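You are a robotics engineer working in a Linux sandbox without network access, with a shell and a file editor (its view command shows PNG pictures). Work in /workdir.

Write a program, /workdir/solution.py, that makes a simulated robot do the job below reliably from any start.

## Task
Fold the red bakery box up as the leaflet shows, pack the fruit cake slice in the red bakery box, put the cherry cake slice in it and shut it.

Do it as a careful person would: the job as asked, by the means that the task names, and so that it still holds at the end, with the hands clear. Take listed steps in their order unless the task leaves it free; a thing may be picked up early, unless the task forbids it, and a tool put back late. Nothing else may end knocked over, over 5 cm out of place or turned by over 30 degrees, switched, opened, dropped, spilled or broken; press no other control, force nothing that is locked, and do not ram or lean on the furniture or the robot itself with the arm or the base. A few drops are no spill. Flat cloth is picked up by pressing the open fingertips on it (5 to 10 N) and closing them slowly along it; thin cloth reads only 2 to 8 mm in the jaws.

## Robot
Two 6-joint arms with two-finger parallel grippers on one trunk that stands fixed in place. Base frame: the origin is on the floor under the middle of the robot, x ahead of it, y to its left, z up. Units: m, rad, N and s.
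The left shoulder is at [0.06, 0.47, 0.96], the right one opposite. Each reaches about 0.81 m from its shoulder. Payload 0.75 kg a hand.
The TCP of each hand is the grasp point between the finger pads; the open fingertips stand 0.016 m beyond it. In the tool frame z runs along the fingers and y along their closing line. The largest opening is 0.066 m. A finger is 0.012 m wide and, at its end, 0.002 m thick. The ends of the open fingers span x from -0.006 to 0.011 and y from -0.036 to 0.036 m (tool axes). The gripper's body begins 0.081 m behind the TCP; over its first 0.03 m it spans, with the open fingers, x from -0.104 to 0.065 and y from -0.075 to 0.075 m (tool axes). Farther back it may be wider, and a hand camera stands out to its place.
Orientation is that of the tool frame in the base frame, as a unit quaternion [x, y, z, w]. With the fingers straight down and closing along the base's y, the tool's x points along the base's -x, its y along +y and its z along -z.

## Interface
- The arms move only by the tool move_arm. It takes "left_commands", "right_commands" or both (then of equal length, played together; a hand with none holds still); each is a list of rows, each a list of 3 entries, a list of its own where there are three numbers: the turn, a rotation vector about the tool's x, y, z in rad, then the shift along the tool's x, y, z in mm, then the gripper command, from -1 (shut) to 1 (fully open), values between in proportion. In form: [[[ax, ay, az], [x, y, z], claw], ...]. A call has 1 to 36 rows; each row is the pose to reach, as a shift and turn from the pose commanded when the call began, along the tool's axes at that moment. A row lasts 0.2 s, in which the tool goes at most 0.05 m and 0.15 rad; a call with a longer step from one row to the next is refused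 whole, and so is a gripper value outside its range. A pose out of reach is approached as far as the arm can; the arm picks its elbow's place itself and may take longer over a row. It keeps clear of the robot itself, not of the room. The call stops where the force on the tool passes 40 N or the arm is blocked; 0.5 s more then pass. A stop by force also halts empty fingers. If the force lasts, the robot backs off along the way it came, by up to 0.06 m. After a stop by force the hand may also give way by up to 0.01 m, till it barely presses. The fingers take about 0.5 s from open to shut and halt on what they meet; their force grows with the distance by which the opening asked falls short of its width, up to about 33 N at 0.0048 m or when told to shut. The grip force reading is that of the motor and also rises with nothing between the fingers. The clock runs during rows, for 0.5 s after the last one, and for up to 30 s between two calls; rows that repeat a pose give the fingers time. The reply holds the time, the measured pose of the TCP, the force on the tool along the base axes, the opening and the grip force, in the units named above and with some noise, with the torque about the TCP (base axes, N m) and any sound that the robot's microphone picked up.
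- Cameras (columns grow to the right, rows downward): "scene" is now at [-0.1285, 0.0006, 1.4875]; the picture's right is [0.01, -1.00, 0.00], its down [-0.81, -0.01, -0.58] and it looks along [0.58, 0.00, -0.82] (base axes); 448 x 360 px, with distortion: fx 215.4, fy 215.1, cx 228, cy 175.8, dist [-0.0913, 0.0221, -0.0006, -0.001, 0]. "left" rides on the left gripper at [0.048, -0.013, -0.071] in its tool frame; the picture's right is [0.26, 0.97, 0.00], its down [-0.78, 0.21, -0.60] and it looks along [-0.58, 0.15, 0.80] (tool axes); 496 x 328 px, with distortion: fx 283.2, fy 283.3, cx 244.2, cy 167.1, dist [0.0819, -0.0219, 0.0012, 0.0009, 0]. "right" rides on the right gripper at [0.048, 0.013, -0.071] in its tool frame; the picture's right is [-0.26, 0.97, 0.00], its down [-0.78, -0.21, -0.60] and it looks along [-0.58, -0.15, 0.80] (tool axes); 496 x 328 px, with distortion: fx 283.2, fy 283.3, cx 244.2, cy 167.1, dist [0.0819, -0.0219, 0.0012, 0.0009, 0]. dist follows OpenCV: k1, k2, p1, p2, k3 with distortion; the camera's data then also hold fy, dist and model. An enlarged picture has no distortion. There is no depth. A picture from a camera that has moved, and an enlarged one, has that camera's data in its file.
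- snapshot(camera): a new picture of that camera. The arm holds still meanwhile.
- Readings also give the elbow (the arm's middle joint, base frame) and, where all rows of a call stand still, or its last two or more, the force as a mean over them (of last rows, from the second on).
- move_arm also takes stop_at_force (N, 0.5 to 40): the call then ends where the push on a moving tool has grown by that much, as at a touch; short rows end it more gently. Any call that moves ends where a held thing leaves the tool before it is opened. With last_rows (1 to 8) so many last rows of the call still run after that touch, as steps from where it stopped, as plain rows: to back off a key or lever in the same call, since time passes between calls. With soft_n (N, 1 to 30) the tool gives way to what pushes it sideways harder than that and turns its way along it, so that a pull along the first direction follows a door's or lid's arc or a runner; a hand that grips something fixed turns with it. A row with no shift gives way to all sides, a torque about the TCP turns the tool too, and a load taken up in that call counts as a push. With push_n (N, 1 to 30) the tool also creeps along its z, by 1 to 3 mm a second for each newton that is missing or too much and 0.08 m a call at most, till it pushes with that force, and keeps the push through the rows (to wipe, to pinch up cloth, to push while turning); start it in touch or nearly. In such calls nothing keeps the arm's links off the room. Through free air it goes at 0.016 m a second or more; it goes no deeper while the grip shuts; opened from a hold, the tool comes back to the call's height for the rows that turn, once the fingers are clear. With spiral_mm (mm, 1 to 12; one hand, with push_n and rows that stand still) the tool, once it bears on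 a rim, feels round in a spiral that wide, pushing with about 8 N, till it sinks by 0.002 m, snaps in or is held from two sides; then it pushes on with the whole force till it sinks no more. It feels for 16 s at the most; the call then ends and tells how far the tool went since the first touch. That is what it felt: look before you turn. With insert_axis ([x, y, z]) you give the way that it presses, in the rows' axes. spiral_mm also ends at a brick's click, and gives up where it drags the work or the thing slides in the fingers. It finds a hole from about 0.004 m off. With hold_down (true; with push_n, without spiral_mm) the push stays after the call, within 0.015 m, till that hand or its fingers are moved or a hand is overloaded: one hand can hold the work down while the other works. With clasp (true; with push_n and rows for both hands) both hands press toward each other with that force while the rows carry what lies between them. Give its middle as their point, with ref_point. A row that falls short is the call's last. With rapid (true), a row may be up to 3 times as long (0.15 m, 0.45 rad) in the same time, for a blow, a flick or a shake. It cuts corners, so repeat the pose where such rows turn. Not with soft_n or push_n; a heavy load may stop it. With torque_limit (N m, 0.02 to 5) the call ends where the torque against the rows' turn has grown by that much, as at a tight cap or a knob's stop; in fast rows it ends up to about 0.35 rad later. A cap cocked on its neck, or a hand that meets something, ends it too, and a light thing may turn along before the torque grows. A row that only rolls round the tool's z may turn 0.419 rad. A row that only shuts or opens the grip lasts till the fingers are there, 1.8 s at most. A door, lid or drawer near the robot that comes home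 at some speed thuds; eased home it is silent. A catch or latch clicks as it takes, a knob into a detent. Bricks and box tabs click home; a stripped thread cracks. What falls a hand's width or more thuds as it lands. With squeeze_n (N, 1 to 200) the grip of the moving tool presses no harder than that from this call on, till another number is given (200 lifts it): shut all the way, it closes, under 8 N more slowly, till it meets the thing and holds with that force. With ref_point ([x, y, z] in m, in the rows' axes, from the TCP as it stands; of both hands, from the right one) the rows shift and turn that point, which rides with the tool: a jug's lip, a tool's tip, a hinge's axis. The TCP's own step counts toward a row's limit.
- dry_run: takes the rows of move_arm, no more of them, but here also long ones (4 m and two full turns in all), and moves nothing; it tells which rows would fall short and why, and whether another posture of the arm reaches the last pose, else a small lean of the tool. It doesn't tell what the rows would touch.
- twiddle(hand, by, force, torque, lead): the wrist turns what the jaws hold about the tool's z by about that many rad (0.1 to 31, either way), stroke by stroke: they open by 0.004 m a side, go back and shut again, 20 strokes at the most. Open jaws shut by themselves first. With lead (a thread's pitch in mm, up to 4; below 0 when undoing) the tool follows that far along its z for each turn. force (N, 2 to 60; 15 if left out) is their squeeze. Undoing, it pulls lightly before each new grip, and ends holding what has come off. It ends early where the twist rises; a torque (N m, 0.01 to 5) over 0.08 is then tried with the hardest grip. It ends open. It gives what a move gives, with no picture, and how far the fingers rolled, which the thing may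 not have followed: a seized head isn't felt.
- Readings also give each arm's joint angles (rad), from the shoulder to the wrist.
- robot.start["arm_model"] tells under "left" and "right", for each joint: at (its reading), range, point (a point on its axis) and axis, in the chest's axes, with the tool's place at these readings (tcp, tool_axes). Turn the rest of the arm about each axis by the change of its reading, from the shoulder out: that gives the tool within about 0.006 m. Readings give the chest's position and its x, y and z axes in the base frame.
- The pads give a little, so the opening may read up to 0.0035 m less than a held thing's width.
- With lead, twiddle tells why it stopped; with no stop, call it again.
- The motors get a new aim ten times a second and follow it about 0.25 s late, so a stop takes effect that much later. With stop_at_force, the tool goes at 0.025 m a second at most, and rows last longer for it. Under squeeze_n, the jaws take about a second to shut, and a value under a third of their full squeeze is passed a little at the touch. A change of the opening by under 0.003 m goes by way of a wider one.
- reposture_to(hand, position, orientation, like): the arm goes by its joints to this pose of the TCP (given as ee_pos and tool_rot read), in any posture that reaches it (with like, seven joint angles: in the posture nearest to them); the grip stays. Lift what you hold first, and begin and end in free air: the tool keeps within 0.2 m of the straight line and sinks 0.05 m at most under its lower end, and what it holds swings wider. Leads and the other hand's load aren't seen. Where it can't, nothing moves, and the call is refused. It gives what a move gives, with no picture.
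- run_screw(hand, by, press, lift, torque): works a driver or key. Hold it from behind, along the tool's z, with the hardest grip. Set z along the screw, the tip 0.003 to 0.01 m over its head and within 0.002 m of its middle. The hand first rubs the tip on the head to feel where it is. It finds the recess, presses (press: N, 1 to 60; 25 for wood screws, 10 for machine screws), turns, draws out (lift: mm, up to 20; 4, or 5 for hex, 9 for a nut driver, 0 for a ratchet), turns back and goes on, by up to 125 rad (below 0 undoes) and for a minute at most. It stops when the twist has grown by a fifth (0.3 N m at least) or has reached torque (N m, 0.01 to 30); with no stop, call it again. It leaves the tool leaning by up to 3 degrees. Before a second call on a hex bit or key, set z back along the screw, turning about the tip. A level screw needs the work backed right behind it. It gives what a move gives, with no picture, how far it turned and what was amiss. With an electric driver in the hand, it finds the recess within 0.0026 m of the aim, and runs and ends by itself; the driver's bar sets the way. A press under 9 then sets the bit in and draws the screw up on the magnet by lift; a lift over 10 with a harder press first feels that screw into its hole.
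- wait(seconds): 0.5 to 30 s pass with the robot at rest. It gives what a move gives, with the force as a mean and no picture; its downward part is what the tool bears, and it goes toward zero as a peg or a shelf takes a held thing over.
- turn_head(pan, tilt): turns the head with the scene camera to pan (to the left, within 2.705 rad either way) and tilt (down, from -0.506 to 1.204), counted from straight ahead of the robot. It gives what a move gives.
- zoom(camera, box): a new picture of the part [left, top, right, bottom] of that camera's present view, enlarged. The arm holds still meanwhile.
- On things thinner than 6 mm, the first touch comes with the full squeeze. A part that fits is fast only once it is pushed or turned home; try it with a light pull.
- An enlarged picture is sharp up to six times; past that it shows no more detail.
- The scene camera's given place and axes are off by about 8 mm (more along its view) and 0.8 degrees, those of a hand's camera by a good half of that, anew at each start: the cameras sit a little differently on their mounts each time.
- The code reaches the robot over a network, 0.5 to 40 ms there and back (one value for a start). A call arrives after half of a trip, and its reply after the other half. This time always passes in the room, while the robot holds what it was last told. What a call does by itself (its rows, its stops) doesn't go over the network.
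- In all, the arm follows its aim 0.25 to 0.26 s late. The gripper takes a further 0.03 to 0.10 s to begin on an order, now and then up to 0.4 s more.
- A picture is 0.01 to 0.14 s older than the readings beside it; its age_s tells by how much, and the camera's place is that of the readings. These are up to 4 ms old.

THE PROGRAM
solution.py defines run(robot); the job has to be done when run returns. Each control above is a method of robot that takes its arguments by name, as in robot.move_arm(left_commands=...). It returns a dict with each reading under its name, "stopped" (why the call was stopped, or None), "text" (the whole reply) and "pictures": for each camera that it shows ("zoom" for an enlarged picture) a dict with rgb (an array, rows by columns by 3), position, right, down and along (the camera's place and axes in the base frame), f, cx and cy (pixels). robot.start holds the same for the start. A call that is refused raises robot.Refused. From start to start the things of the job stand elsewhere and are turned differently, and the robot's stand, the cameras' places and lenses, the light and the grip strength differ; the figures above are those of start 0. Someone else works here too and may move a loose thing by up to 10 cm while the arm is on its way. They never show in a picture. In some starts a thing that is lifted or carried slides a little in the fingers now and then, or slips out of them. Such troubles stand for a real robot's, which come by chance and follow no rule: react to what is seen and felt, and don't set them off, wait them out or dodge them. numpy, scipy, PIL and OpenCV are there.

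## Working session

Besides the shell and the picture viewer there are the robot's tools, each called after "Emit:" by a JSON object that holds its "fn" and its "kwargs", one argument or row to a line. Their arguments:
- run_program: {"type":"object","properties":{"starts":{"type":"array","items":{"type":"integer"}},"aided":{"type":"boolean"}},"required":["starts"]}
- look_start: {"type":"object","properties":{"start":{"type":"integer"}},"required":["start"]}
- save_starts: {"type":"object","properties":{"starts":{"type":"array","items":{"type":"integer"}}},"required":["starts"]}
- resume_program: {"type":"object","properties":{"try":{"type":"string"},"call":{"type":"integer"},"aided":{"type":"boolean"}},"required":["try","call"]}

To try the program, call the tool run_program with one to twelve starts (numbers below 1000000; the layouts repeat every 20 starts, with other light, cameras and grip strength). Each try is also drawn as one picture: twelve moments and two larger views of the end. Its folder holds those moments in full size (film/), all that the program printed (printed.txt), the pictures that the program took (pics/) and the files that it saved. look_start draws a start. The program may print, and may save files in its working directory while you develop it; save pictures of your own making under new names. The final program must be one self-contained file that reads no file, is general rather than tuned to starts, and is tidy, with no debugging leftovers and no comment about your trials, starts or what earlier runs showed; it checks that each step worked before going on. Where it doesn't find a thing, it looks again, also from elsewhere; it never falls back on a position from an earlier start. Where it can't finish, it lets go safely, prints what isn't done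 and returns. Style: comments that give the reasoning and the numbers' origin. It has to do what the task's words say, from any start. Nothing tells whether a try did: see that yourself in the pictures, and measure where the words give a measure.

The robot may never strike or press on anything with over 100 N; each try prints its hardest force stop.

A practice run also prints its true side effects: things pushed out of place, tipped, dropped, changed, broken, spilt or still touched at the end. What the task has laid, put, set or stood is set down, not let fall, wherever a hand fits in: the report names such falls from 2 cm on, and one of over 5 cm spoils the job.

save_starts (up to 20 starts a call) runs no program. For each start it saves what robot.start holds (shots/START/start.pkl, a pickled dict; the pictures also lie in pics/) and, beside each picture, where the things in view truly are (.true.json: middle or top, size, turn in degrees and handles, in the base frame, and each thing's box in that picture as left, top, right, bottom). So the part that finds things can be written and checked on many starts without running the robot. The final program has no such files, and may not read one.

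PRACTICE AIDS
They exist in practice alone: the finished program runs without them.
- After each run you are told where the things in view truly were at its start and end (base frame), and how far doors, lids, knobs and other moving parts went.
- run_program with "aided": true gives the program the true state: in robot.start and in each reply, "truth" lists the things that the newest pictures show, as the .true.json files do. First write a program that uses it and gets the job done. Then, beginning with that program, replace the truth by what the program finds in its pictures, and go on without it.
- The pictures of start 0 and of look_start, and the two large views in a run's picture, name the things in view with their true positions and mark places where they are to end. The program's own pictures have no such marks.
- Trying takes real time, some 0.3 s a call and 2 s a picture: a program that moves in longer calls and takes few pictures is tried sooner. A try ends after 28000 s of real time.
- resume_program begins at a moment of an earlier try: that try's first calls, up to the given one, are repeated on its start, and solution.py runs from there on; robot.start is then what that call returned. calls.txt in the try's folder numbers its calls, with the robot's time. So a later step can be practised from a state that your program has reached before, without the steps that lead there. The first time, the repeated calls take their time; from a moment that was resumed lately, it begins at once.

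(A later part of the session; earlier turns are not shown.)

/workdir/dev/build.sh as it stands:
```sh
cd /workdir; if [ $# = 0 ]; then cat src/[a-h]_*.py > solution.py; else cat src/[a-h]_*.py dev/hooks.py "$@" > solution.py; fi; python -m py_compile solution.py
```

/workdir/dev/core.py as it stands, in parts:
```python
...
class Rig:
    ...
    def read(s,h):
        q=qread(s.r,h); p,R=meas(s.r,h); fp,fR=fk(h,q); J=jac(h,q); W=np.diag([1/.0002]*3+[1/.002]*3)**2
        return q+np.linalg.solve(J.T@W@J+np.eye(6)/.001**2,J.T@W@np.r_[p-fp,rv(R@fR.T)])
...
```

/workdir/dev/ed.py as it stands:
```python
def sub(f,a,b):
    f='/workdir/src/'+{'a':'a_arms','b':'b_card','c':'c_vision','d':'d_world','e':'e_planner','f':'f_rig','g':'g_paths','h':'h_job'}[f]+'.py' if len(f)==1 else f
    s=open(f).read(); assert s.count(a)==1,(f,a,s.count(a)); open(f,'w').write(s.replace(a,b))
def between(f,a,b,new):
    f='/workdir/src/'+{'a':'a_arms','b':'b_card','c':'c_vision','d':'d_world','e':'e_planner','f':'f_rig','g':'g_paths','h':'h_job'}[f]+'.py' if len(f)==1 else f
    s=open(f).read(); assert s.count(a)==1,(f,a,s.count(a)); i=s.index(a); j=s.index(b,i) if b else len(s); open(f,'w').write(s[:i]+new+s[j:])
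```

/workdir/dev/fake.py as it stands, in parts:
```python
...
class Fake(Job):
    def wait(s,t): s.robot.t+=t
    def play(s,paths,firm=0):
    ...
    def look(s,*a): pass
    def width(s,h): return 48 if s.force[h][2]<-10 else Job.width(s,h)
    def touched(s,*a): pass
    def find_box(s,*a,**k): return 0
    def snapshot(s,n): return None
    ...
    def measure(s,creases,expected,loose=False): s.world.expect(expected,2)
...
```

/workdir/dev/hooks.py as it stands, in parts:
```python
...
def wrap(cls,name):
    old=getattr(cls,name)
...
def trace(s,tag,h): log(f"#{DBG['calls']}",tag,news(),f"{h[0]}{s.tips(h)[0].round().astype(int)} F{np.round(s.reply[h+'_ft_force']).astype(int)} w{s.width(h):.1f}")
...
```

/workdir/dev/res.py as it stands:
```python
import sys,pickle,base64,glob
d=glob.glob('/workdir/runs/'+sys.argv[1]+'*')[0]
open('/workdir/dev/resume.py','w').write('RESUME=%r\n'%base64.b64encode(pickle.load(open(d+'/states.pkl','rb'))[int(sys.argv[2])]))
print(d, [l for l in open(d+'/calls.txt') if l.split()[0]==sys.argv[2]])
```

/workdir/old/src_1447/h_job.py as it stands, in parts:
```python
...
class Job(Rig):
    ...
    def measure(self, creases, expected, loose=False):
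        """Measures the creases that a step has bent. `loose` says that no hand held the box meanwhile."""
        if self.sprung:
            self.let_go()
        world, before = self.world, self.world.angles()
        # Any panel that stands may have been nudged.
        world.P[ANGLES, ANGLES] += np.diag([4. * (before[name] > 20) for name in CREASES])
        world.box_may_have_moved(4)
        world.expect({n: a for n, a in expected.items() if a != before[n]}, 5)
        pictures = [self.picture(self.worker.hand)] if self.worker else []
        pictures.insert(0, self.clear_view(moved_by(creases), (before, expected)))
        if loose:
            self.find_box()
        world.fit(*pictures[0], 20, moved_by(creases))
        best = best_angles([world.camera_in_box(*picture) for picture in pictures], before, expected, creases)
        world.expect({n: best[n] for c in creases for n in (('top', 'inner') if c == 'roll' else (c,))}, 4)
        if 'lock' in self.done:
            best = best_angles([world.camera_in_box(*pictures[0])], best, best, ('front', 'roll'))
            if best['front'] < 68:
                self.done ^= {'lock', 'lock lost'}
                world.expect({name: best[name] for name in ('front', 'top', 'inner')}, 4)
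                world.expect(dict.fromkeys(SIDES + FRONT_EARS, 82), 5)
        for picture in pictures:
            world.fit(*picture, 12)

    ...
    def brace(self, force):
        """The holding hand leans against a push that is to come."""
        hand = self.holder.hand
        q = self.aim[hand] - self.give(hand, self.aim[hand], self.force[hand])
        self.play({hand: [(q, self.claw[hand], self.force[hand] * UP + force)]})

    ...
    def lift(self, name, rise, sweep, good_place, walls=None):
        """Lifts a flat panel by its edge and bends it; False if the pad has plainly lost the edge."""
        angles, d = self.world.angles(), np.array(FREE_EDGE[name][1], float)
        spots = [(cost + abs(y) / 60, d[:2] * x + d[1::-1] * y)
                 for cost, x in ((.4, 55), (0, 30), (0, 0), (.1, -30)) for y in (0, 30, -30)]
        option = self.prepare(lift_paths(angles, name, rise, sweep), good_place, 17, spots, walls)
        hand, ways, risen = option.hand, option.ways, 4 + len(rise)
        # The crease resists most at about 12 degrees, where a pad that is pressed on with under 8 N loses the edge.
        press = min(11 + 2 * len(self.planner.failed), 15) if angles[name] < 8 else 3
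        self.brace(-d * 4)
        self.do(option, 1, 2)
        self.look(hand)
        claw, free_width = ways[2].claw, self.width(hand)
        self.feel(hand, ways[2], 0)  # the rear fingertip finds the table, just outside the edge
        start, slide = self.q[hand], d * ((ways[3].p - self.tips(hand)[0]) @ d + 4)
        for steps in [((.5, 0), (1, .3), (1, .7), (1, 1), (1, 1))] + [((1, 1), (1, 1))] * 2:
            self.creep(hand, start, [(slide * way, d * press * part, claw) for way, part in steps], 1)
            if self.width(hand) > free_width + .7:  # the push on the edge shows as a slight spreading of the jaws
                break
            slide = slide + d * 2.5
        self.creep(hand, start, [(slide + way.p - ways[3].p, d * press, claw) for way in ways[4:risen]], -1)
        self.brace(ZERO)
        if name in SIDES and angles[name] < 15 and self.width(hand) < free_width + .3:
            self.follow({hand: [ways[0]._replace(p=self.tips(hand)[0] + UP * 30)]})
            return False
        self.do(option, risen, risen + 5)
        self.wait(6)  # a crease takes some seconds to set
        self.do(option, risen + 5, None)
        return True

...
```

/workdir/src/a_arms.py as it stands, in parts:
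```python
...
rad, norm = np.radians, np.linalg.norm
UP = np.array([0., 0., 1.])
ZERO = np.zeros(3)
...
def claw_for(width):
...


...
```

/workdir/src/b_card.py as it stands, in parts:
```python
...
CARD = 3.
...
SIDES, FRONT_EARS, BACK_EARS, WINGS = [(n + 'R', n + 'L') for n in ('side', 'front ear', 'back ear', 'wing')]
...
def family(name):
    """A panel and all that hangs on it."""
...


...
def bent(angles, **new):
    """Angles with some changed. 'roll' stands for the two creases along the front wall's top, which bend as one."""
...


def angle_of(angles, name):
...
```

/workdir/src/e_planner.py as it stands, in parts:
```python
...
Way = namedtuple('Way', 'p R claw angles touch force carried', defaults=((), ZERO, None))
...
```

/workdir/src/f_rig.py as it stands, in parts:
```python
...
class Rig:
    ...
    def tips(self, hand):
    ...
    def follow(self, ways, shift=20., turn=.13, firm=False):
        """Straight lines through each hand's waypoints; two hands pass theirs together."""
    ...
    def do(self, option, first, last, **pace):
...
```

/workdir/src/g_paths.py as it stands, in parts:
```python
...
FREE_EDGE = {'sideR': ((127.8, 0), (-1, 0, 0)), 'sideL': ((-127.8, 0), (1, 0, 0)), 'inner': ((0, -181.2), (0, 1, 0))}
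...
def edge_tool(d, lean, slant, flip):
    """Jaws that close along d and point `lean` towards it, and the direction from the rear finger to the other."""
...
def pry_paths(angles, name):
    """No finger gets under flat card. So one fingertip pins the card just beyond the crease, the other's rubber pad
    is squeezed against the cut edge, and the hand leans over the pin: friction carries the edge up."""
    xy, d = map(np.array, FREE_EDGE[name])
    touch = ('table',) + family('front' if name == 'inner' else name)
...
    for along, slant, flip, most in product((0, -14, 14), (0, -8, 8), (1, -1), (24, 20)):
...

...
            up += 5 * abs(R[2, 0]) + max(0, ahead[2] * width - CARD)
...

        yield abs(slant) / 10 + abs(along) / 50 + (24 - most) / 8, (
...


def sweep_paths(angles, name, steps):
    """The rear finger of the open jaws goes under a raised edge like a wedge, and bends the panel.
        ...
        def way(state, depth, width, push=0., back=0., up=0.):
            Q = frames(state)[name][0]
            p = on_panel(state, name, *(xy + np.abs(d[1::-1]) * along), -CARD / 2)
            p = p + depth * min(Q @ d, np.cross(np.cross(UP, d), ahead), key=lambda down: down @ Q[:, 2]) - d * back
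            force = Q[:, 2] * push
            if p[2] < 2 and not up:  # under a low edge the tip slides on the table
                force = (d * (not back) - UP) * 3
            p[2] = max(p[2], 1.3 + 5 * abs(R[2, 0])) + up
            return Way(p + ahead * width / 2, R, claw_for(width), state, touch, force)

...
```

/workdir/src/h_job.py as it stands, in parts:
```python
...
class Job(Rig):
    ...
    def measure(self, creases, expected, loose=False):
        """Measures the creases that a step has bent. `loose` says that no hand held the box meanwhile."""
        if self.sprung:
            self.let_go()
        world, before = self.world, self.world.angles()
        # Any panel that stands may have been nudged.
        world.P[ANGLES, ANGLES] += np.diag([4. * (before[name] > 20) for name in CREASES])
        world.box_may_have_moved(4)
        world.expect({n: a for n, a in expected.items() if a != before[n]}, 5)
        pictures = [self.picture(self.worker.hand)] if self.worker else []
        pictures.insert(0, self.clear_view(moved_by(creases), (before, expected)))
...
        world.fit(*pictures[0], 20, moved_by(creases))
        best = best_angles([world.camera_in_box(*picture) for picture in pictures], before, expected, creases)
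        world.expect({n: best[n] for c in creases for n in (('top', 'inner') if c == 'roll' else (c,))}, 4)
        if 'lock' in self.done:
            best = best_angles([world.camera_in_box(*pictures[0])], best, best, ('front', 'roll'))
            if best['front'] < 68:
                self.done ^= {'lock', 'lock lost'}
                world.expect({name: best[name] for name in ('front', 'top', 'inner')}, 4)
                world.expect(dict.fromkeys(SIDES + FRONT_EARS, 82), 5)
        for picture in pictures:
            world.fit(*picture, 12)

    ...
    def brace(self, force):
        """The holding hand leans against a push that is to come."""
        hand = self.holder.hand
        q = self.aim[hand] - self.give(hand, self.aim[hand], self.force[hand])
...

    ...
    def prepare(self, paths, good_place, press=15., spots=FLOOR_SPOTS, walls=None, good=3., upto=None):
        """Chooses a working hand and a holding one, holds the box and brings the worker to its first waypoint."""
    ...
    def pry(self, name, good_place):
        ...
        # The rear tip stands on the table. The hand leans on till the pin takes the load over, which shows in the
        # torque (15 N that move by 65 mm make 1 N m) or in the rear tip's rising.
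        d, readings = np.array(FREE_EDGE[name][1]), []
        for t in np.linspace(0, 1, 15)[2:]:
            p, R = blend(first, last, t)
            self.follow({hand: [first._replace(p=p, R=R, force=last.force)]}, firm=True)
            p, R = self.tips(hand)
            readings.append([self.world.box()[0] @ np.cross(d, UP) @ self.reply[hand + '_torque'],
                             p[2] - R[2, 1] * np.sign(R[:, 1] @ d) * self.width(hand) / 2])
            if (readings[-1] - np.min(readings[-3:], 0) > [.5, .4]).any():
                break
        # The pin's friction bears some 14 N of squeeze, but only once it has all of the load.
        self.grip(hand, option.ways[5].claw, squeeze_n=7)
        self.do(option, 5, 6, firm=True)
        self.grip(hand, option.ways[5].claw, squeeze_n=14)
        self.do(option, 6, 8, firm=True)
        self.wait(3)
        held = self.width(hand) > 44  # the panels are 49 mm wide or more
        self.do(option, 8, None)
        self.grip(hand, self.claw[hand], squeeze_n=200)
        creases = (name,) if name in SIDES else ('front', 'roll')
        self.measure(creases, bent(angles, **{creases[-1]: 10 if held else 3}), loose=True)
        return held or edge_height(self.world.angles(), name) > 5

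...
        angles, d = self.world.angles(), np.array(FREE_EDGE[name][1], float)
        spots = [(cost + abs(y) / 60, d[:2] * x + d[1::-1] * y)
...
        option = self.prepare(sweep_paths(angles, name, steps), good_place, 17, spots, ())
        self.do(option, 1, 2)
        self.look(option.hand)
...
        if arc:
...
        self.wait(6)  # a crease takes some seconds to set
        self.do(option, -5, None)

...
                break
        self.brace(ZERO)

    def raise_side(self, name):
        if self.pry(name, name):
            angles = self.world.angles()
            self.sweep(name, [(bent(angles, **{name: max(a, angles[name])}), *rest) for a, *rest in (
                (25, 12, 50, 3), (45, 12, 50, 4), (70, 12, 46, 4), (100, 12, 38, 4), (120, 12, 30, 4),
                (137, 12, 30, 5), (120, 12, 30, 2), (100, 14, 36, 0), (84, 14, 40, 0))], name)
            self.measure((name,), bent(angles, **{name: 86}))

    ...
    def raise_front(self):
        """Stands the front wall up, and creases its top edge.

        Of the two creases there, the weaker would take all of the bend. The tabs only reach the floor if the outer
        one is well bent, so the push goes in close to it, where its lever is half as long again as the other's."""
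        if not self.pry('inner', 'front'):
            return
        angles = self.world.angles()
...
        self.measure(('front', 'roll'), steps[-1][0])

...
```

```bash
cd /workdir; cat > /tmp/e.py <<'EOF'
exec(open('/workdir/dev/ed.py').read())
sub('h',"self.play({hand: [(q, self.claw[hand], self.force[hand] * UP + force)]})","self.play({hand: [(q, self.claw[hand], self.force[hand] * UP + force)]}, firm=True)")
sub('h',"for cost, x in ((.4, 55), (0, 30), (0, 0), (.1, -30)) for y in (0, 30, -30)]","for cost, x in ((1, 50), (.2, 30), (0, 0), (0, -30)) for y in (0, 30, -30)]")
sub('g','''        pin = np.r_[xy + d[:2] * 58 + np.abs(d[1::-1]) * along, CARD]

        def way(lean, width, up=0., push=0.):
            R, ahead = edge_tool(d, lean, slant, flip)
            up += 5 * abs(R[2, 0]) + max(0, ahead[2] * width - CARD)
            return Way(pin - ahead * width / 2 + UP * up, R, claw_for(width), angles, touch,
                       (d * .2 * (width < 60) - UP) * push)
''','''        pin = np.r_[xy + d[:2] * span + np.abs(d[1::-1]) * along, CARD]

        def way(lean, slack, up=0., push=0.):
            (R, ahead), width = edge_tool(d, lean, slant, flip), span + slack
            up += 5 * abs(R[2, 0]) + max(0, ahead[2] * width - CARD)
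            return Way(pin - ahead * width / 2 + UP * up, R, claw_for(width if slack else 40), angles, touch,
                       (d * .2 * (not slack) - UP) * push)
''')
sub('g','''    touch = ('table',) + family('front' if name == 'inner' else name)
    for along, slant, flip, most''','''    touch = ('table',) + family('front' if name == 'inner' else name)
    span = 58 if name in SIDES else 53.5  # the strip is pinned, or its two creases would share the bend and spring back
    for along, slant, flip, most''')
sub('g','''[way(6, 65, 60), way(6, 65, 10), way(6, 65, 0, 3), way(6, 65, 0, 16), way(-1, 65, 0, 18)]
            + [way(-lean, 57, 0, 15)._replace(claw=claw_for(42)) for lean in (1, most / 2, most)]
            + [way(-most, 60, 7), way(8 - most, 60, 55)])''','''[way(6, 7, 60), way(6, 7, 10), way(6, 7, 0, 3), way(6, 7, 0, 16), way(-1, 7, 0, 18)]
            + [way(-lean, 0, 0, 15) for lean in (1, most / 2, most)] + [way(-most, 2, 7), way(8 - most, 2, 55)])''')
sub('g','''            force = Q[:, 2] * push - UP * max(0, push - 8) * max(0, Q[:, 2] @ d)  # or the box would tip over
''','''            force = Q[:, 2] * push
''')
sub('h',"held = self.width(hand) > 46 ","held = self.width(hand) > 44 ")
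sub('h',"* 32.5])","* self.width(hand) / 2])")
between('h','    def sweep(','    def raise_side(','''    def sweep(self, name, steps, good_place, arc=0):
        """Bends a panel whose edge is off the table. The last three steps ease off; `arc` before them are levered."""
        angles, d = self.world.angles(), np.array(FREE_EDGE[name][1], float)
        spots = [(cost + abs(y) / 60, d[:2] * x + d[1::-1] * y)
                 for cost, x in ((1, 50), (.2, 30), (0, 0), (0, -30)) for y in (0, 30, -30)]
        option = self.prepare(sweep_paths(angles, name, steps), good_place, 17, spots, ())
        self.do(option, 1, 2)
        self.look(option.hand)
        self.do(option, 2, -5 - arc, shift=12)
        if arc:
            self.lever(option.hand, option.ways[-5 - arc:-5], -d)
        self.wait(6)  # a crease takes some seconds to set
        self.do(option, -5, None)

    def lever(self, hand, arc, against):
        """Pushes along a short arc, a little ahead of where the fingertip has got to and as hard as it takes."""
        push, last = 7, 0
        for _ in range(14):
            at = np.argmin([norm(way.p - self.tips(hand)[0]) for way in arc])
            push, last = min(push + 3 * (at <= last), 22), at
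            way = arc[min(at + 2, len(arc) - 1)]
            self.brace(against * max(0, -against @ way.force) * push / 2)
            self.follow({hand: [way._replace(force=way.force * push)]})
            if at >= len(arc) - 2:
                break
        self.brace(ZERO)

''')
sub('h',"(84, 14, 40, 0))], name, 3)","(84, 14, 40, 0))], name)")
between('h','''        steps = [(bent(angles, front=max(front''','''        self.measure(('front', 'roll'), steps[-1][0])''','''        arc = [(90, top, 37, 1) for top in range(0, 97, 8)]
        steps = [(bent(angles, front=max(front, angles['front']), top=top, inner=angle_of(angles, 'roll')), depth, 50,
                  push) for front, top, depth, push in (
            (20, 0, 12, 1), (45, 0, 12, 2), (70, 0, 12, 2), (86, 0, 12, 2), (60, 0, 12, 0), (38, 0, 12, 0),
            (38, 0, 37, 0), (62, 0, 37, 2), (88, 0, 37, 4), *arc, (90, 60, 37, 5), (70, 50, 37, 2), (48, 46, 37, 0))]
        self.sweep('inner', steps, 'front', len(arc))
''')
sub('h','''        if loose:
            self.find_box()
''','''        self.find_box(sure=not loose)
''')
EOF
python /tmp/e.py; cat > dev/e1.py <<'EOF'
LIMIT=1500
@wrap(Job,'wait')
def _(s,call,t):
    call(); s.snapshot('scene'); h=s.worker.hand; trace(s,'wait',h)
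@wrap(Job,'brace')
def _(s,call,f):
    call(); s.snapshot('scene'); trace(s,f'lever {norm(s.force[s.worker.hand]):.0f}',s.worker.hand)
def test(s): steps(s,last='locking')
EOF
python dev/res.py 087_start4 179 && sh dev/build.sh dev/resume.py dev/e1.py && echo ok; sed -i 's/return 48 if s.force/return 48 if s.force/' dev/fake.py;  UPTO=locking timeout 100 python dev/fake.py 4 | cut -c1-300
```

```text
/workdir/runs/087_start4 ['179 225.8 s zoom\n']
ok
```

```bash
cd /workdir; wc -l src/*.py; cat dev/e1.py; cat dev/hooks.py 2>/dev/null | head -150; ls dev
```

```text
   252 src/a_arms.py
   165 src/b_card.py
   341 src/c_vision.py
   147 src/d_world.py
   210 src/e_planner.py
   216 src/f_rig.py
   364 src/g_paths.py
   738 src/h_job.py
  2433 total
LIMIT=1500
@wrap(Job,'wait')
def _(s,call,t):
    call(); s.snapshot('scene'); h=s.worker.hand; trace(s,'wait',h)
@wrap(Job,'brace')
def _(s,call,f):
    call(); s.snapshot('scene'); trace(s,f'lever {norm(s.force[s.worker.hand]):.0f}',s.worker.hand)
def test(s): steps(s,last='locking')


# DEV HOOKS
import time, pickle, traceback
np.set_printoptions(precision=1,suppress=True,linewidth=200)
DBG={'views':[],'f':open('log.txt','w'),'states':{},'t':{},'calls':0,'truth':{},'seen':{},'t0':time.time(),'verbose':globals().get('VERBOSE',0)}
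TRUE={'sideR':'right side','sideL':'left side','front earR':'right front ear','front earL':'left front ear','back earR':'right back ear','back earL':'left back ear','front':'front wall','top':'wall top','inner':'inner wall','back':'back wall','lid':'lid','wingR':'right lid wing','wingL':'left lid wing','flap':'lid flap'}
_print=print
def log(*a): _print(*a,file=DBG['f'],flush=True)
def print(*a): _print(*[str(x)[:90] for x in a]); log('>>',*a)
def short(n): return n.replace('front ear','fe').replace('back ear','be')
def true_angles(): return {n:DBG['truth']['red bakery box '+v]['now'] for n,v in TRUE.items() if 'red bakery box '+v in DBG['truth']}
def news():
    old=DBG['seen']; new={k:v for k,v in true_angles().items() if abs(v-old.get(k,0))>2.4}; old.update(new); out=' '.join(f'{short(k)}={v:.0f}' for k,v in new.items())
    for k in ('red bakery box','fruit cake slice','cherry cake slice'):
        b=DBG['truth'].get(k)
        if b:
            v=np.r_[np.array(b['centre'])*1000-[0,0,740],b['yaw'],b['tilt']]
            if np.abs(v-old.get(k,999)).max()>2.5: old[k]=v; out+=' <%s %.0f %.0f z%.0f %.0f t%.0f>'%(k[0],*v)
    return out
def describe(o):
    R=o.ways[1].R; return f"{o.hand[0]}{o.cost:.1f}/g{min(o.gap,99):.0f}/az{np.degrees(np.arctan2(R[1,2],R[0,2])):.0f}t{tilt_of(R):.0f}{o.ways[min(2,len(o.ways)-1)].p.round().astype(int).tolist()}".replace(' ','')
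def snap(s):
    d={k:v for k,v in s.__dict__.items() if k not in('robot','reply','world','planner','holder','worker')}
    d.update(w=s.world.__dict__,blocks={k:tuple(v) for k,v in s.planner.blocks.items()},table=s.planner.table,holder=s.holder and (s.holder.cost,s.holder.hand,[tuple(x) for x in s.holder.ways]),step=DBG.get('step',0),dbg=(DBG['calls'],DBG['truth']))
    DBG['states'][DBG['calls']]=pickle.dumps(d)
def restore(robot,blob):
    d=pickle.loads(blob); s=Job.__new__(Job); s.world=World(); s.world.__dict__.update(d.pop('w')); s.planner=Planner(s.world); s.planner.blocks={k:Block(*v) for k,v in d.pop('blocks').items()}; s.planner.table=d.pop('table'); DBG['step']=d.pop('step'); DBG['calls'],DBG['truth']=d.pop('dbg')
    s.sprung={}; s.laden=False; s.__dict__.update(d); s.holder=s.holder and Option(*s.holder[:2],[Way(*x) for x in s.holder[2]],None,None); s.worker=None; s.robot=robot; s.reply=robot.start
    if 'left_ee_pos' not in s.reply: s.wait(.5)
    return s
class Timed:
    def __init__(s,r): s.r=r; s.start=r.start; s.Refused=r.Refused; s.note(r.start)
    def note(s,o): DBG['truth'].update({t['name']:t for t in o.get('truth') or []})
    def __getattr__(s,n):
        def f(**k):
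            t=time.time(); o=getattr(s.r,n)(**k); DBG['calls']+=1; e=DBG['t'].setdefault(n,[0,0]); e[0]+=1; e[1]+=time.time()-t; s.note(o)
            for l in o.get('text','').split('\n'):
                if l.startswith(('heard','stopped')) or 'out of reach' in l: log('!!',DBG['calls'],l[:110])
            if time.time()-DBG['t0']>globals().get('LIMIT',3000): raise TimeoutError
            return o
        return f
def wrap(cls,name):
    old=getattr(cls,name)
    def deco(f): setattr(cls,name,lambda s,*a,**k:f(s,lambda:old(s,*a,**k),*a,**k))
    return deco
def trace(s,tag,h): log(f"#{DBG['calls']}",tag,news(),f"{h[0]}{s.tips(h)[0].round().astype(int)} F{np.round(s.reply[h+'_ft_force']).astype(int)} w{s.width(h):.1f}")
@wrap(Rig,'follow')
def _(s,call,ways,*a,**k):
    call()
    if DBG['verbose']:
        for h,w in ways.items(): trace(s,f'to{w[-1].p.round().astype(int)}',h)
@wrap(Rig,'grip')
def _(s,call,h,*a,**k):
    call()
    if DBG['verbose']: trace(s,'grip',h)
@wrap(Job,'arrange')
def _(s,call,*a):
    snap(s); t=time.time(); c=DBG['calls']; o=call(); log(f"#{c} plan",*map(describe,o if isinstance(o,tuple) else [o]),f'{time.time()-t:.0f}s'); return o
@wrap(Job,'move_box')
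def _(s,call,o):
    goal=s.world.pose; goal=np.r_[placed(o.ways[-1].carried,goal)[:2],goal[2]+o.ways[-1].carried[2]]; call(); log(f"#{DBG['calls']} moved",describe(o),(goal*[1,1,57.3]).round(),(s.world.pose*[1,1,57.3]).round(),news())
@wrap(Job,'measure')
def _(s,call,creases,expected,**k):
    x,P=s.world.x.copy(),s.world.P.copy(); n=len(DBG['views']); b=s.world.angles(); call(); a,t=s.world.angles(),true_angles(); DBG.setdefault('measures',[]).append((DBG['calls'],creases,expected,b,None,n,len(DBG['views']),t))
    log(f"#{DBG['calls']} t{s.reply['time_s']:.0f} measured",*[f"{short(c)} {a[c]:.0f}({t.get(c,np.nan):.0f})" for c in CREASES if c in creases or abs(a[c]-t.get(c,a[c]))>6 or 'roll' in creases and c in('top','inner')],(s.world.pose*[1,1,57.3]).round(),news())
@wrap(Job,'find_slice')
def _(s,call,kind,near):
    o=call(); log(f"#{DBG['calls']}",kind,(o[0]*[1,1,57.3]).round(),o[1],news()); return o
_fit_slice=fit_slice
def fit_slice(c,pose,z):
    o=_fit_slice(c,pose,z); DBG['views'].append((DBG['calls'],'slice',c,(pose,z),None,None,dict(DBG['truth']),None))
    if DBG['verbose']>1: log('slice fit',relative(pose,o[0])*[1,1,57.3],round(float(o[1]),2))
    return o
def draw(c,ang,sc=1.5):
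    im=cv2.resize(c['rgb'],None,fx=sc,fy=sc,interpolation=cv2.INTER_CUBIC); P=edge_points(ang,c['position'])[0]; v=~hidden(ang,c['position'],P)&((P-c['position'])@c['along']>20)
    for u in (project(c,P[v])+.5)*sc-.5:
        if np.abs(u).max()<5000: cv2.circle(im,(int(round(u[0])),int(round(u[1]))),1,(0,255,0),-1)
    return im
@wrap(World,'fit')
def _(w,call,name,c,q,*a):
    DBG['views'].append((DBG['calls'],name,{**c,'rgb':cv2.imencode('.jpg',c['rgb'],[1,96])[1]},q,w.x.copy(),w.P.astype(np.float32),dict(DBG['truth']),dict(w.mount))); call()
    cv2.imwrite(f"v{DBG['calls']:03d}_{len(DBG['views'])%10}{name}.jpg",draw(w.camera_in_box(name,c,q),w.angles())[...,::-1])
def shot(s,tag,k=45): cv2.imwrite(f's_{tag}.jpg',s.zoom(s.world.pose[:2],k)['rgb'][...,::-1])
def steps(s,last=None,verbose=()):
    for i,(name,fin,act,tries) in enumerate(s.steps()):
        def action(): snap(s); act()
        step=(fin,action,min(tries,globals().get("TRIES",3)))
        if i<DBG.get('step',0): continue
        DBG['step']=i; old=DBG['verbose']; DBG['verbose']=old or any(v in name for v in verbose); s.work(name,*step); DBG['verbose']=old; log(f"== {name} #{DBG['calls']} t{s.reply['time_s']:.0f} real {time.time()-DBG['t0']:.0f}")
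        if last and last in name: break
def run(robot):
    import base64
    robot=Timed(robot); s=DBG['job']=restore(robot,base64.b64decode(RESUME)) if 'RESUME' in globals() else Job(robot)
    try: test(s)
    except Stuck as e: log('STUCK',e)
    except Exception: log(traceback.format_exc()[-500:])
    finally:
        snap(s); pickle.dump((DBG['views'],DBG.get('measures')),open('views.pkl','wb')); pickle.dump(DBG['states'],open('states.pkl','wb')); log('END',round(time.time()-DBG['t0']),s.reply['time_s'],{k:(v[0],round(v[1])) for k,v in DBG['t'].items()},news())
base.py
build.sh
core.py
debug.py
e1.py
e2.py
ed.py
fake.py
fold.py
hooks.py
last.sh
lay.py
meas.py
model.py
mont.py
off.py
offl.py
plan.py
res.py
resume.py
see.py
setup.py
shape.py
steps.py
sysid.py
```

Emit:
{"fn": "resume_program", "kwargs": {
  "try": "runs/087_start4",
  "call": 179,
  "aided": true
}}

```text
start 4: the program ran to its end; ended at 456 s after 197 calls; force stops 0; side effects: none; picture: runs/088_start4/film.png
truly, at the start (base frame, m): red bakery box middle [0.422, -0.005, 0.741], turned -5.0 degrees; fruit cake slice middle [0.386, -0.314, 0.76], turned -114.0 degrees; red bakery box inside top [0.422, -0.003, 0.743], turned -5.0 degrees; cherry cake slice middle [0.466, -0.356, 0.76], turned -121.0 degrees; serving board middle [0.426, -0.335, 0.745], turned -117.0 degrees; red bakery box left back ear middle [0.329, 0.103, 0.741], turned to 0.0 degrees (shut 90.0, open 0.0); red bakery box left side middle [0.32, 0.004, 0.741], turned to -0.0 degrees (shut 90.0, open 0.0); red bakery box inner wall middle [0.408, -0.161, 0.741], turned to 0.0 degrees (shut 90.0, open 0.0); red bakery box back wall middle [0.431, 0.094, 0.741], turned to -0.0 degrees (shut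 90.0, open 0.0); red bakery box wall top middle [0.411, -0.133, 0.741], turned to -0.0 degrees (shut 90.0, open 0.0); red bakery box left lid wing middle [0.349, 0.2, 0.741], turned to 0.0 degrees (shut 90.0, open 0.0); red bakery box left front ear middle [0.312, -0.096, 0.741], turned to -0.0 degrees (shut 90.0, open 0.0); red bakery box front wall middle [0.413, -0.104, 0.741], turned to -0.0 degrees (shut 90.0, open 0.0); red bakery box lid middle [0.439, 0.189, 0.741], turned to 0.0 degrees (shut 90.0, open 0.0); red bakery box right front ear middle [0.515, -0.114, 0.741], turned to -0.0 degrees (shut 90.0, open 0.0); red bakery box right back ear middle [0.533, 0.085, 0.741], turned to 0.0 degrees (shut 90.0, open 0.0)
truly, at the end (base frame, m): red bakery box middle [0.412, 0.128, 0.742], turned 3.0 degrees; fruit cake slice middle [0.386, -0.314, 0.76], turned -114.0 degrees; red bakery box inside top [0.412, 0.13, 0.743], turned 3.0 degrees; cherry cake slice middle [0.466, -0.356, 0.76], turned -121.0 degrees; red bakery box right side middle [0.499, 0.132, 0.765], turned to 64.5 degrees (shut 90.0, open 0.0); red bakery box right front ear middle [0.476, 0.059, 0.777], turned to 89.0 degrees (shut 90.0, open 0.0); red bakery box right back ear middle [0.495, 0.231, 0.764], turned to -0.8 degrees (shut 90.0, open 0.0); red bakery box wall top middle [0.416, 0.031, 0.791], turned to 1.3 degrees (shut 90.0, open 0.0); red bakery box inner wall middle [0.417, 0.021, 0.818], turned to 4.3 degrees (shut 90.0, open 0.0); red bakery box front wall middle [0.416, 0.043, 0.765], turned to 65.1 degrees (shut 90.0, open 0.0); red bakery box back wall middle [0.407, 0.228, 0.742], turned to -0.0 degrees (shut 90.0, open 0.0); red bakery box left front ear middle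 [0.355, 0.054, 0.777], turned to 89.0 degrees (shut 90.0, open 0.0); red bakery box left side middle [0.325, 0.124, 0.765], turned to 65.9 degrees (shut 90.0, open 0.0); red bakery box left back ear middle [0.321, 0.223, 0.765], turned to -0.1 degrees (shut 90.0, open 0.0); red bakery box right lid wing middle [0.494, 0.329, 0.742], turned to 0.4 degrees (shut 90.0, open 0.0); red bakery box lid middle [0.403, 0.322, 0.741], turned to 0.0 degrees (shut 90.0, open 0.0)
truly, parts that move: red bakery box left back ear turns from 90 (shut) to 0 (open) degrees: 0 at the start, -13 to 0 on the way, -0.1 at the end; red bakery box left side turns from 90 (shut) to 0 (open) degrees: -0 at the start, -0 to 140.9 on the way, 65.9 at the end; red bakery box inner wall turns from 90 (shut) to 0 (open) degrees: 0 at the start, 0 to 16.5 on the way, 4.3 at the end; red bakery box back wall turns from 90 (shut) to 0 (open) degrees: -0 at the start, -2.7 to 0.9 on the way, -0 at the end; red bakery box wall top turns from 90 (shut) to 0 (open) degrees: -0 at the start, -2.4 to 12.8 on the way, 1.3 at the end; red bakery box left lid wing turns from 90 (shut) to 0 (open) degrees: 0 at the start, 0 to 0.5 on the way, 0.5 at the end; red bakery box left front ear turns from 90 (shut) to 0 (open) degrees: -0 at the start, -13.1 to 151.7 on the way, 89 at the end; red bakery box front wall turns from 90 (shut) to 0 (open) degrees: -0 at the start, -0.2 to 112.6 on the way, 65.1 at the end
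```

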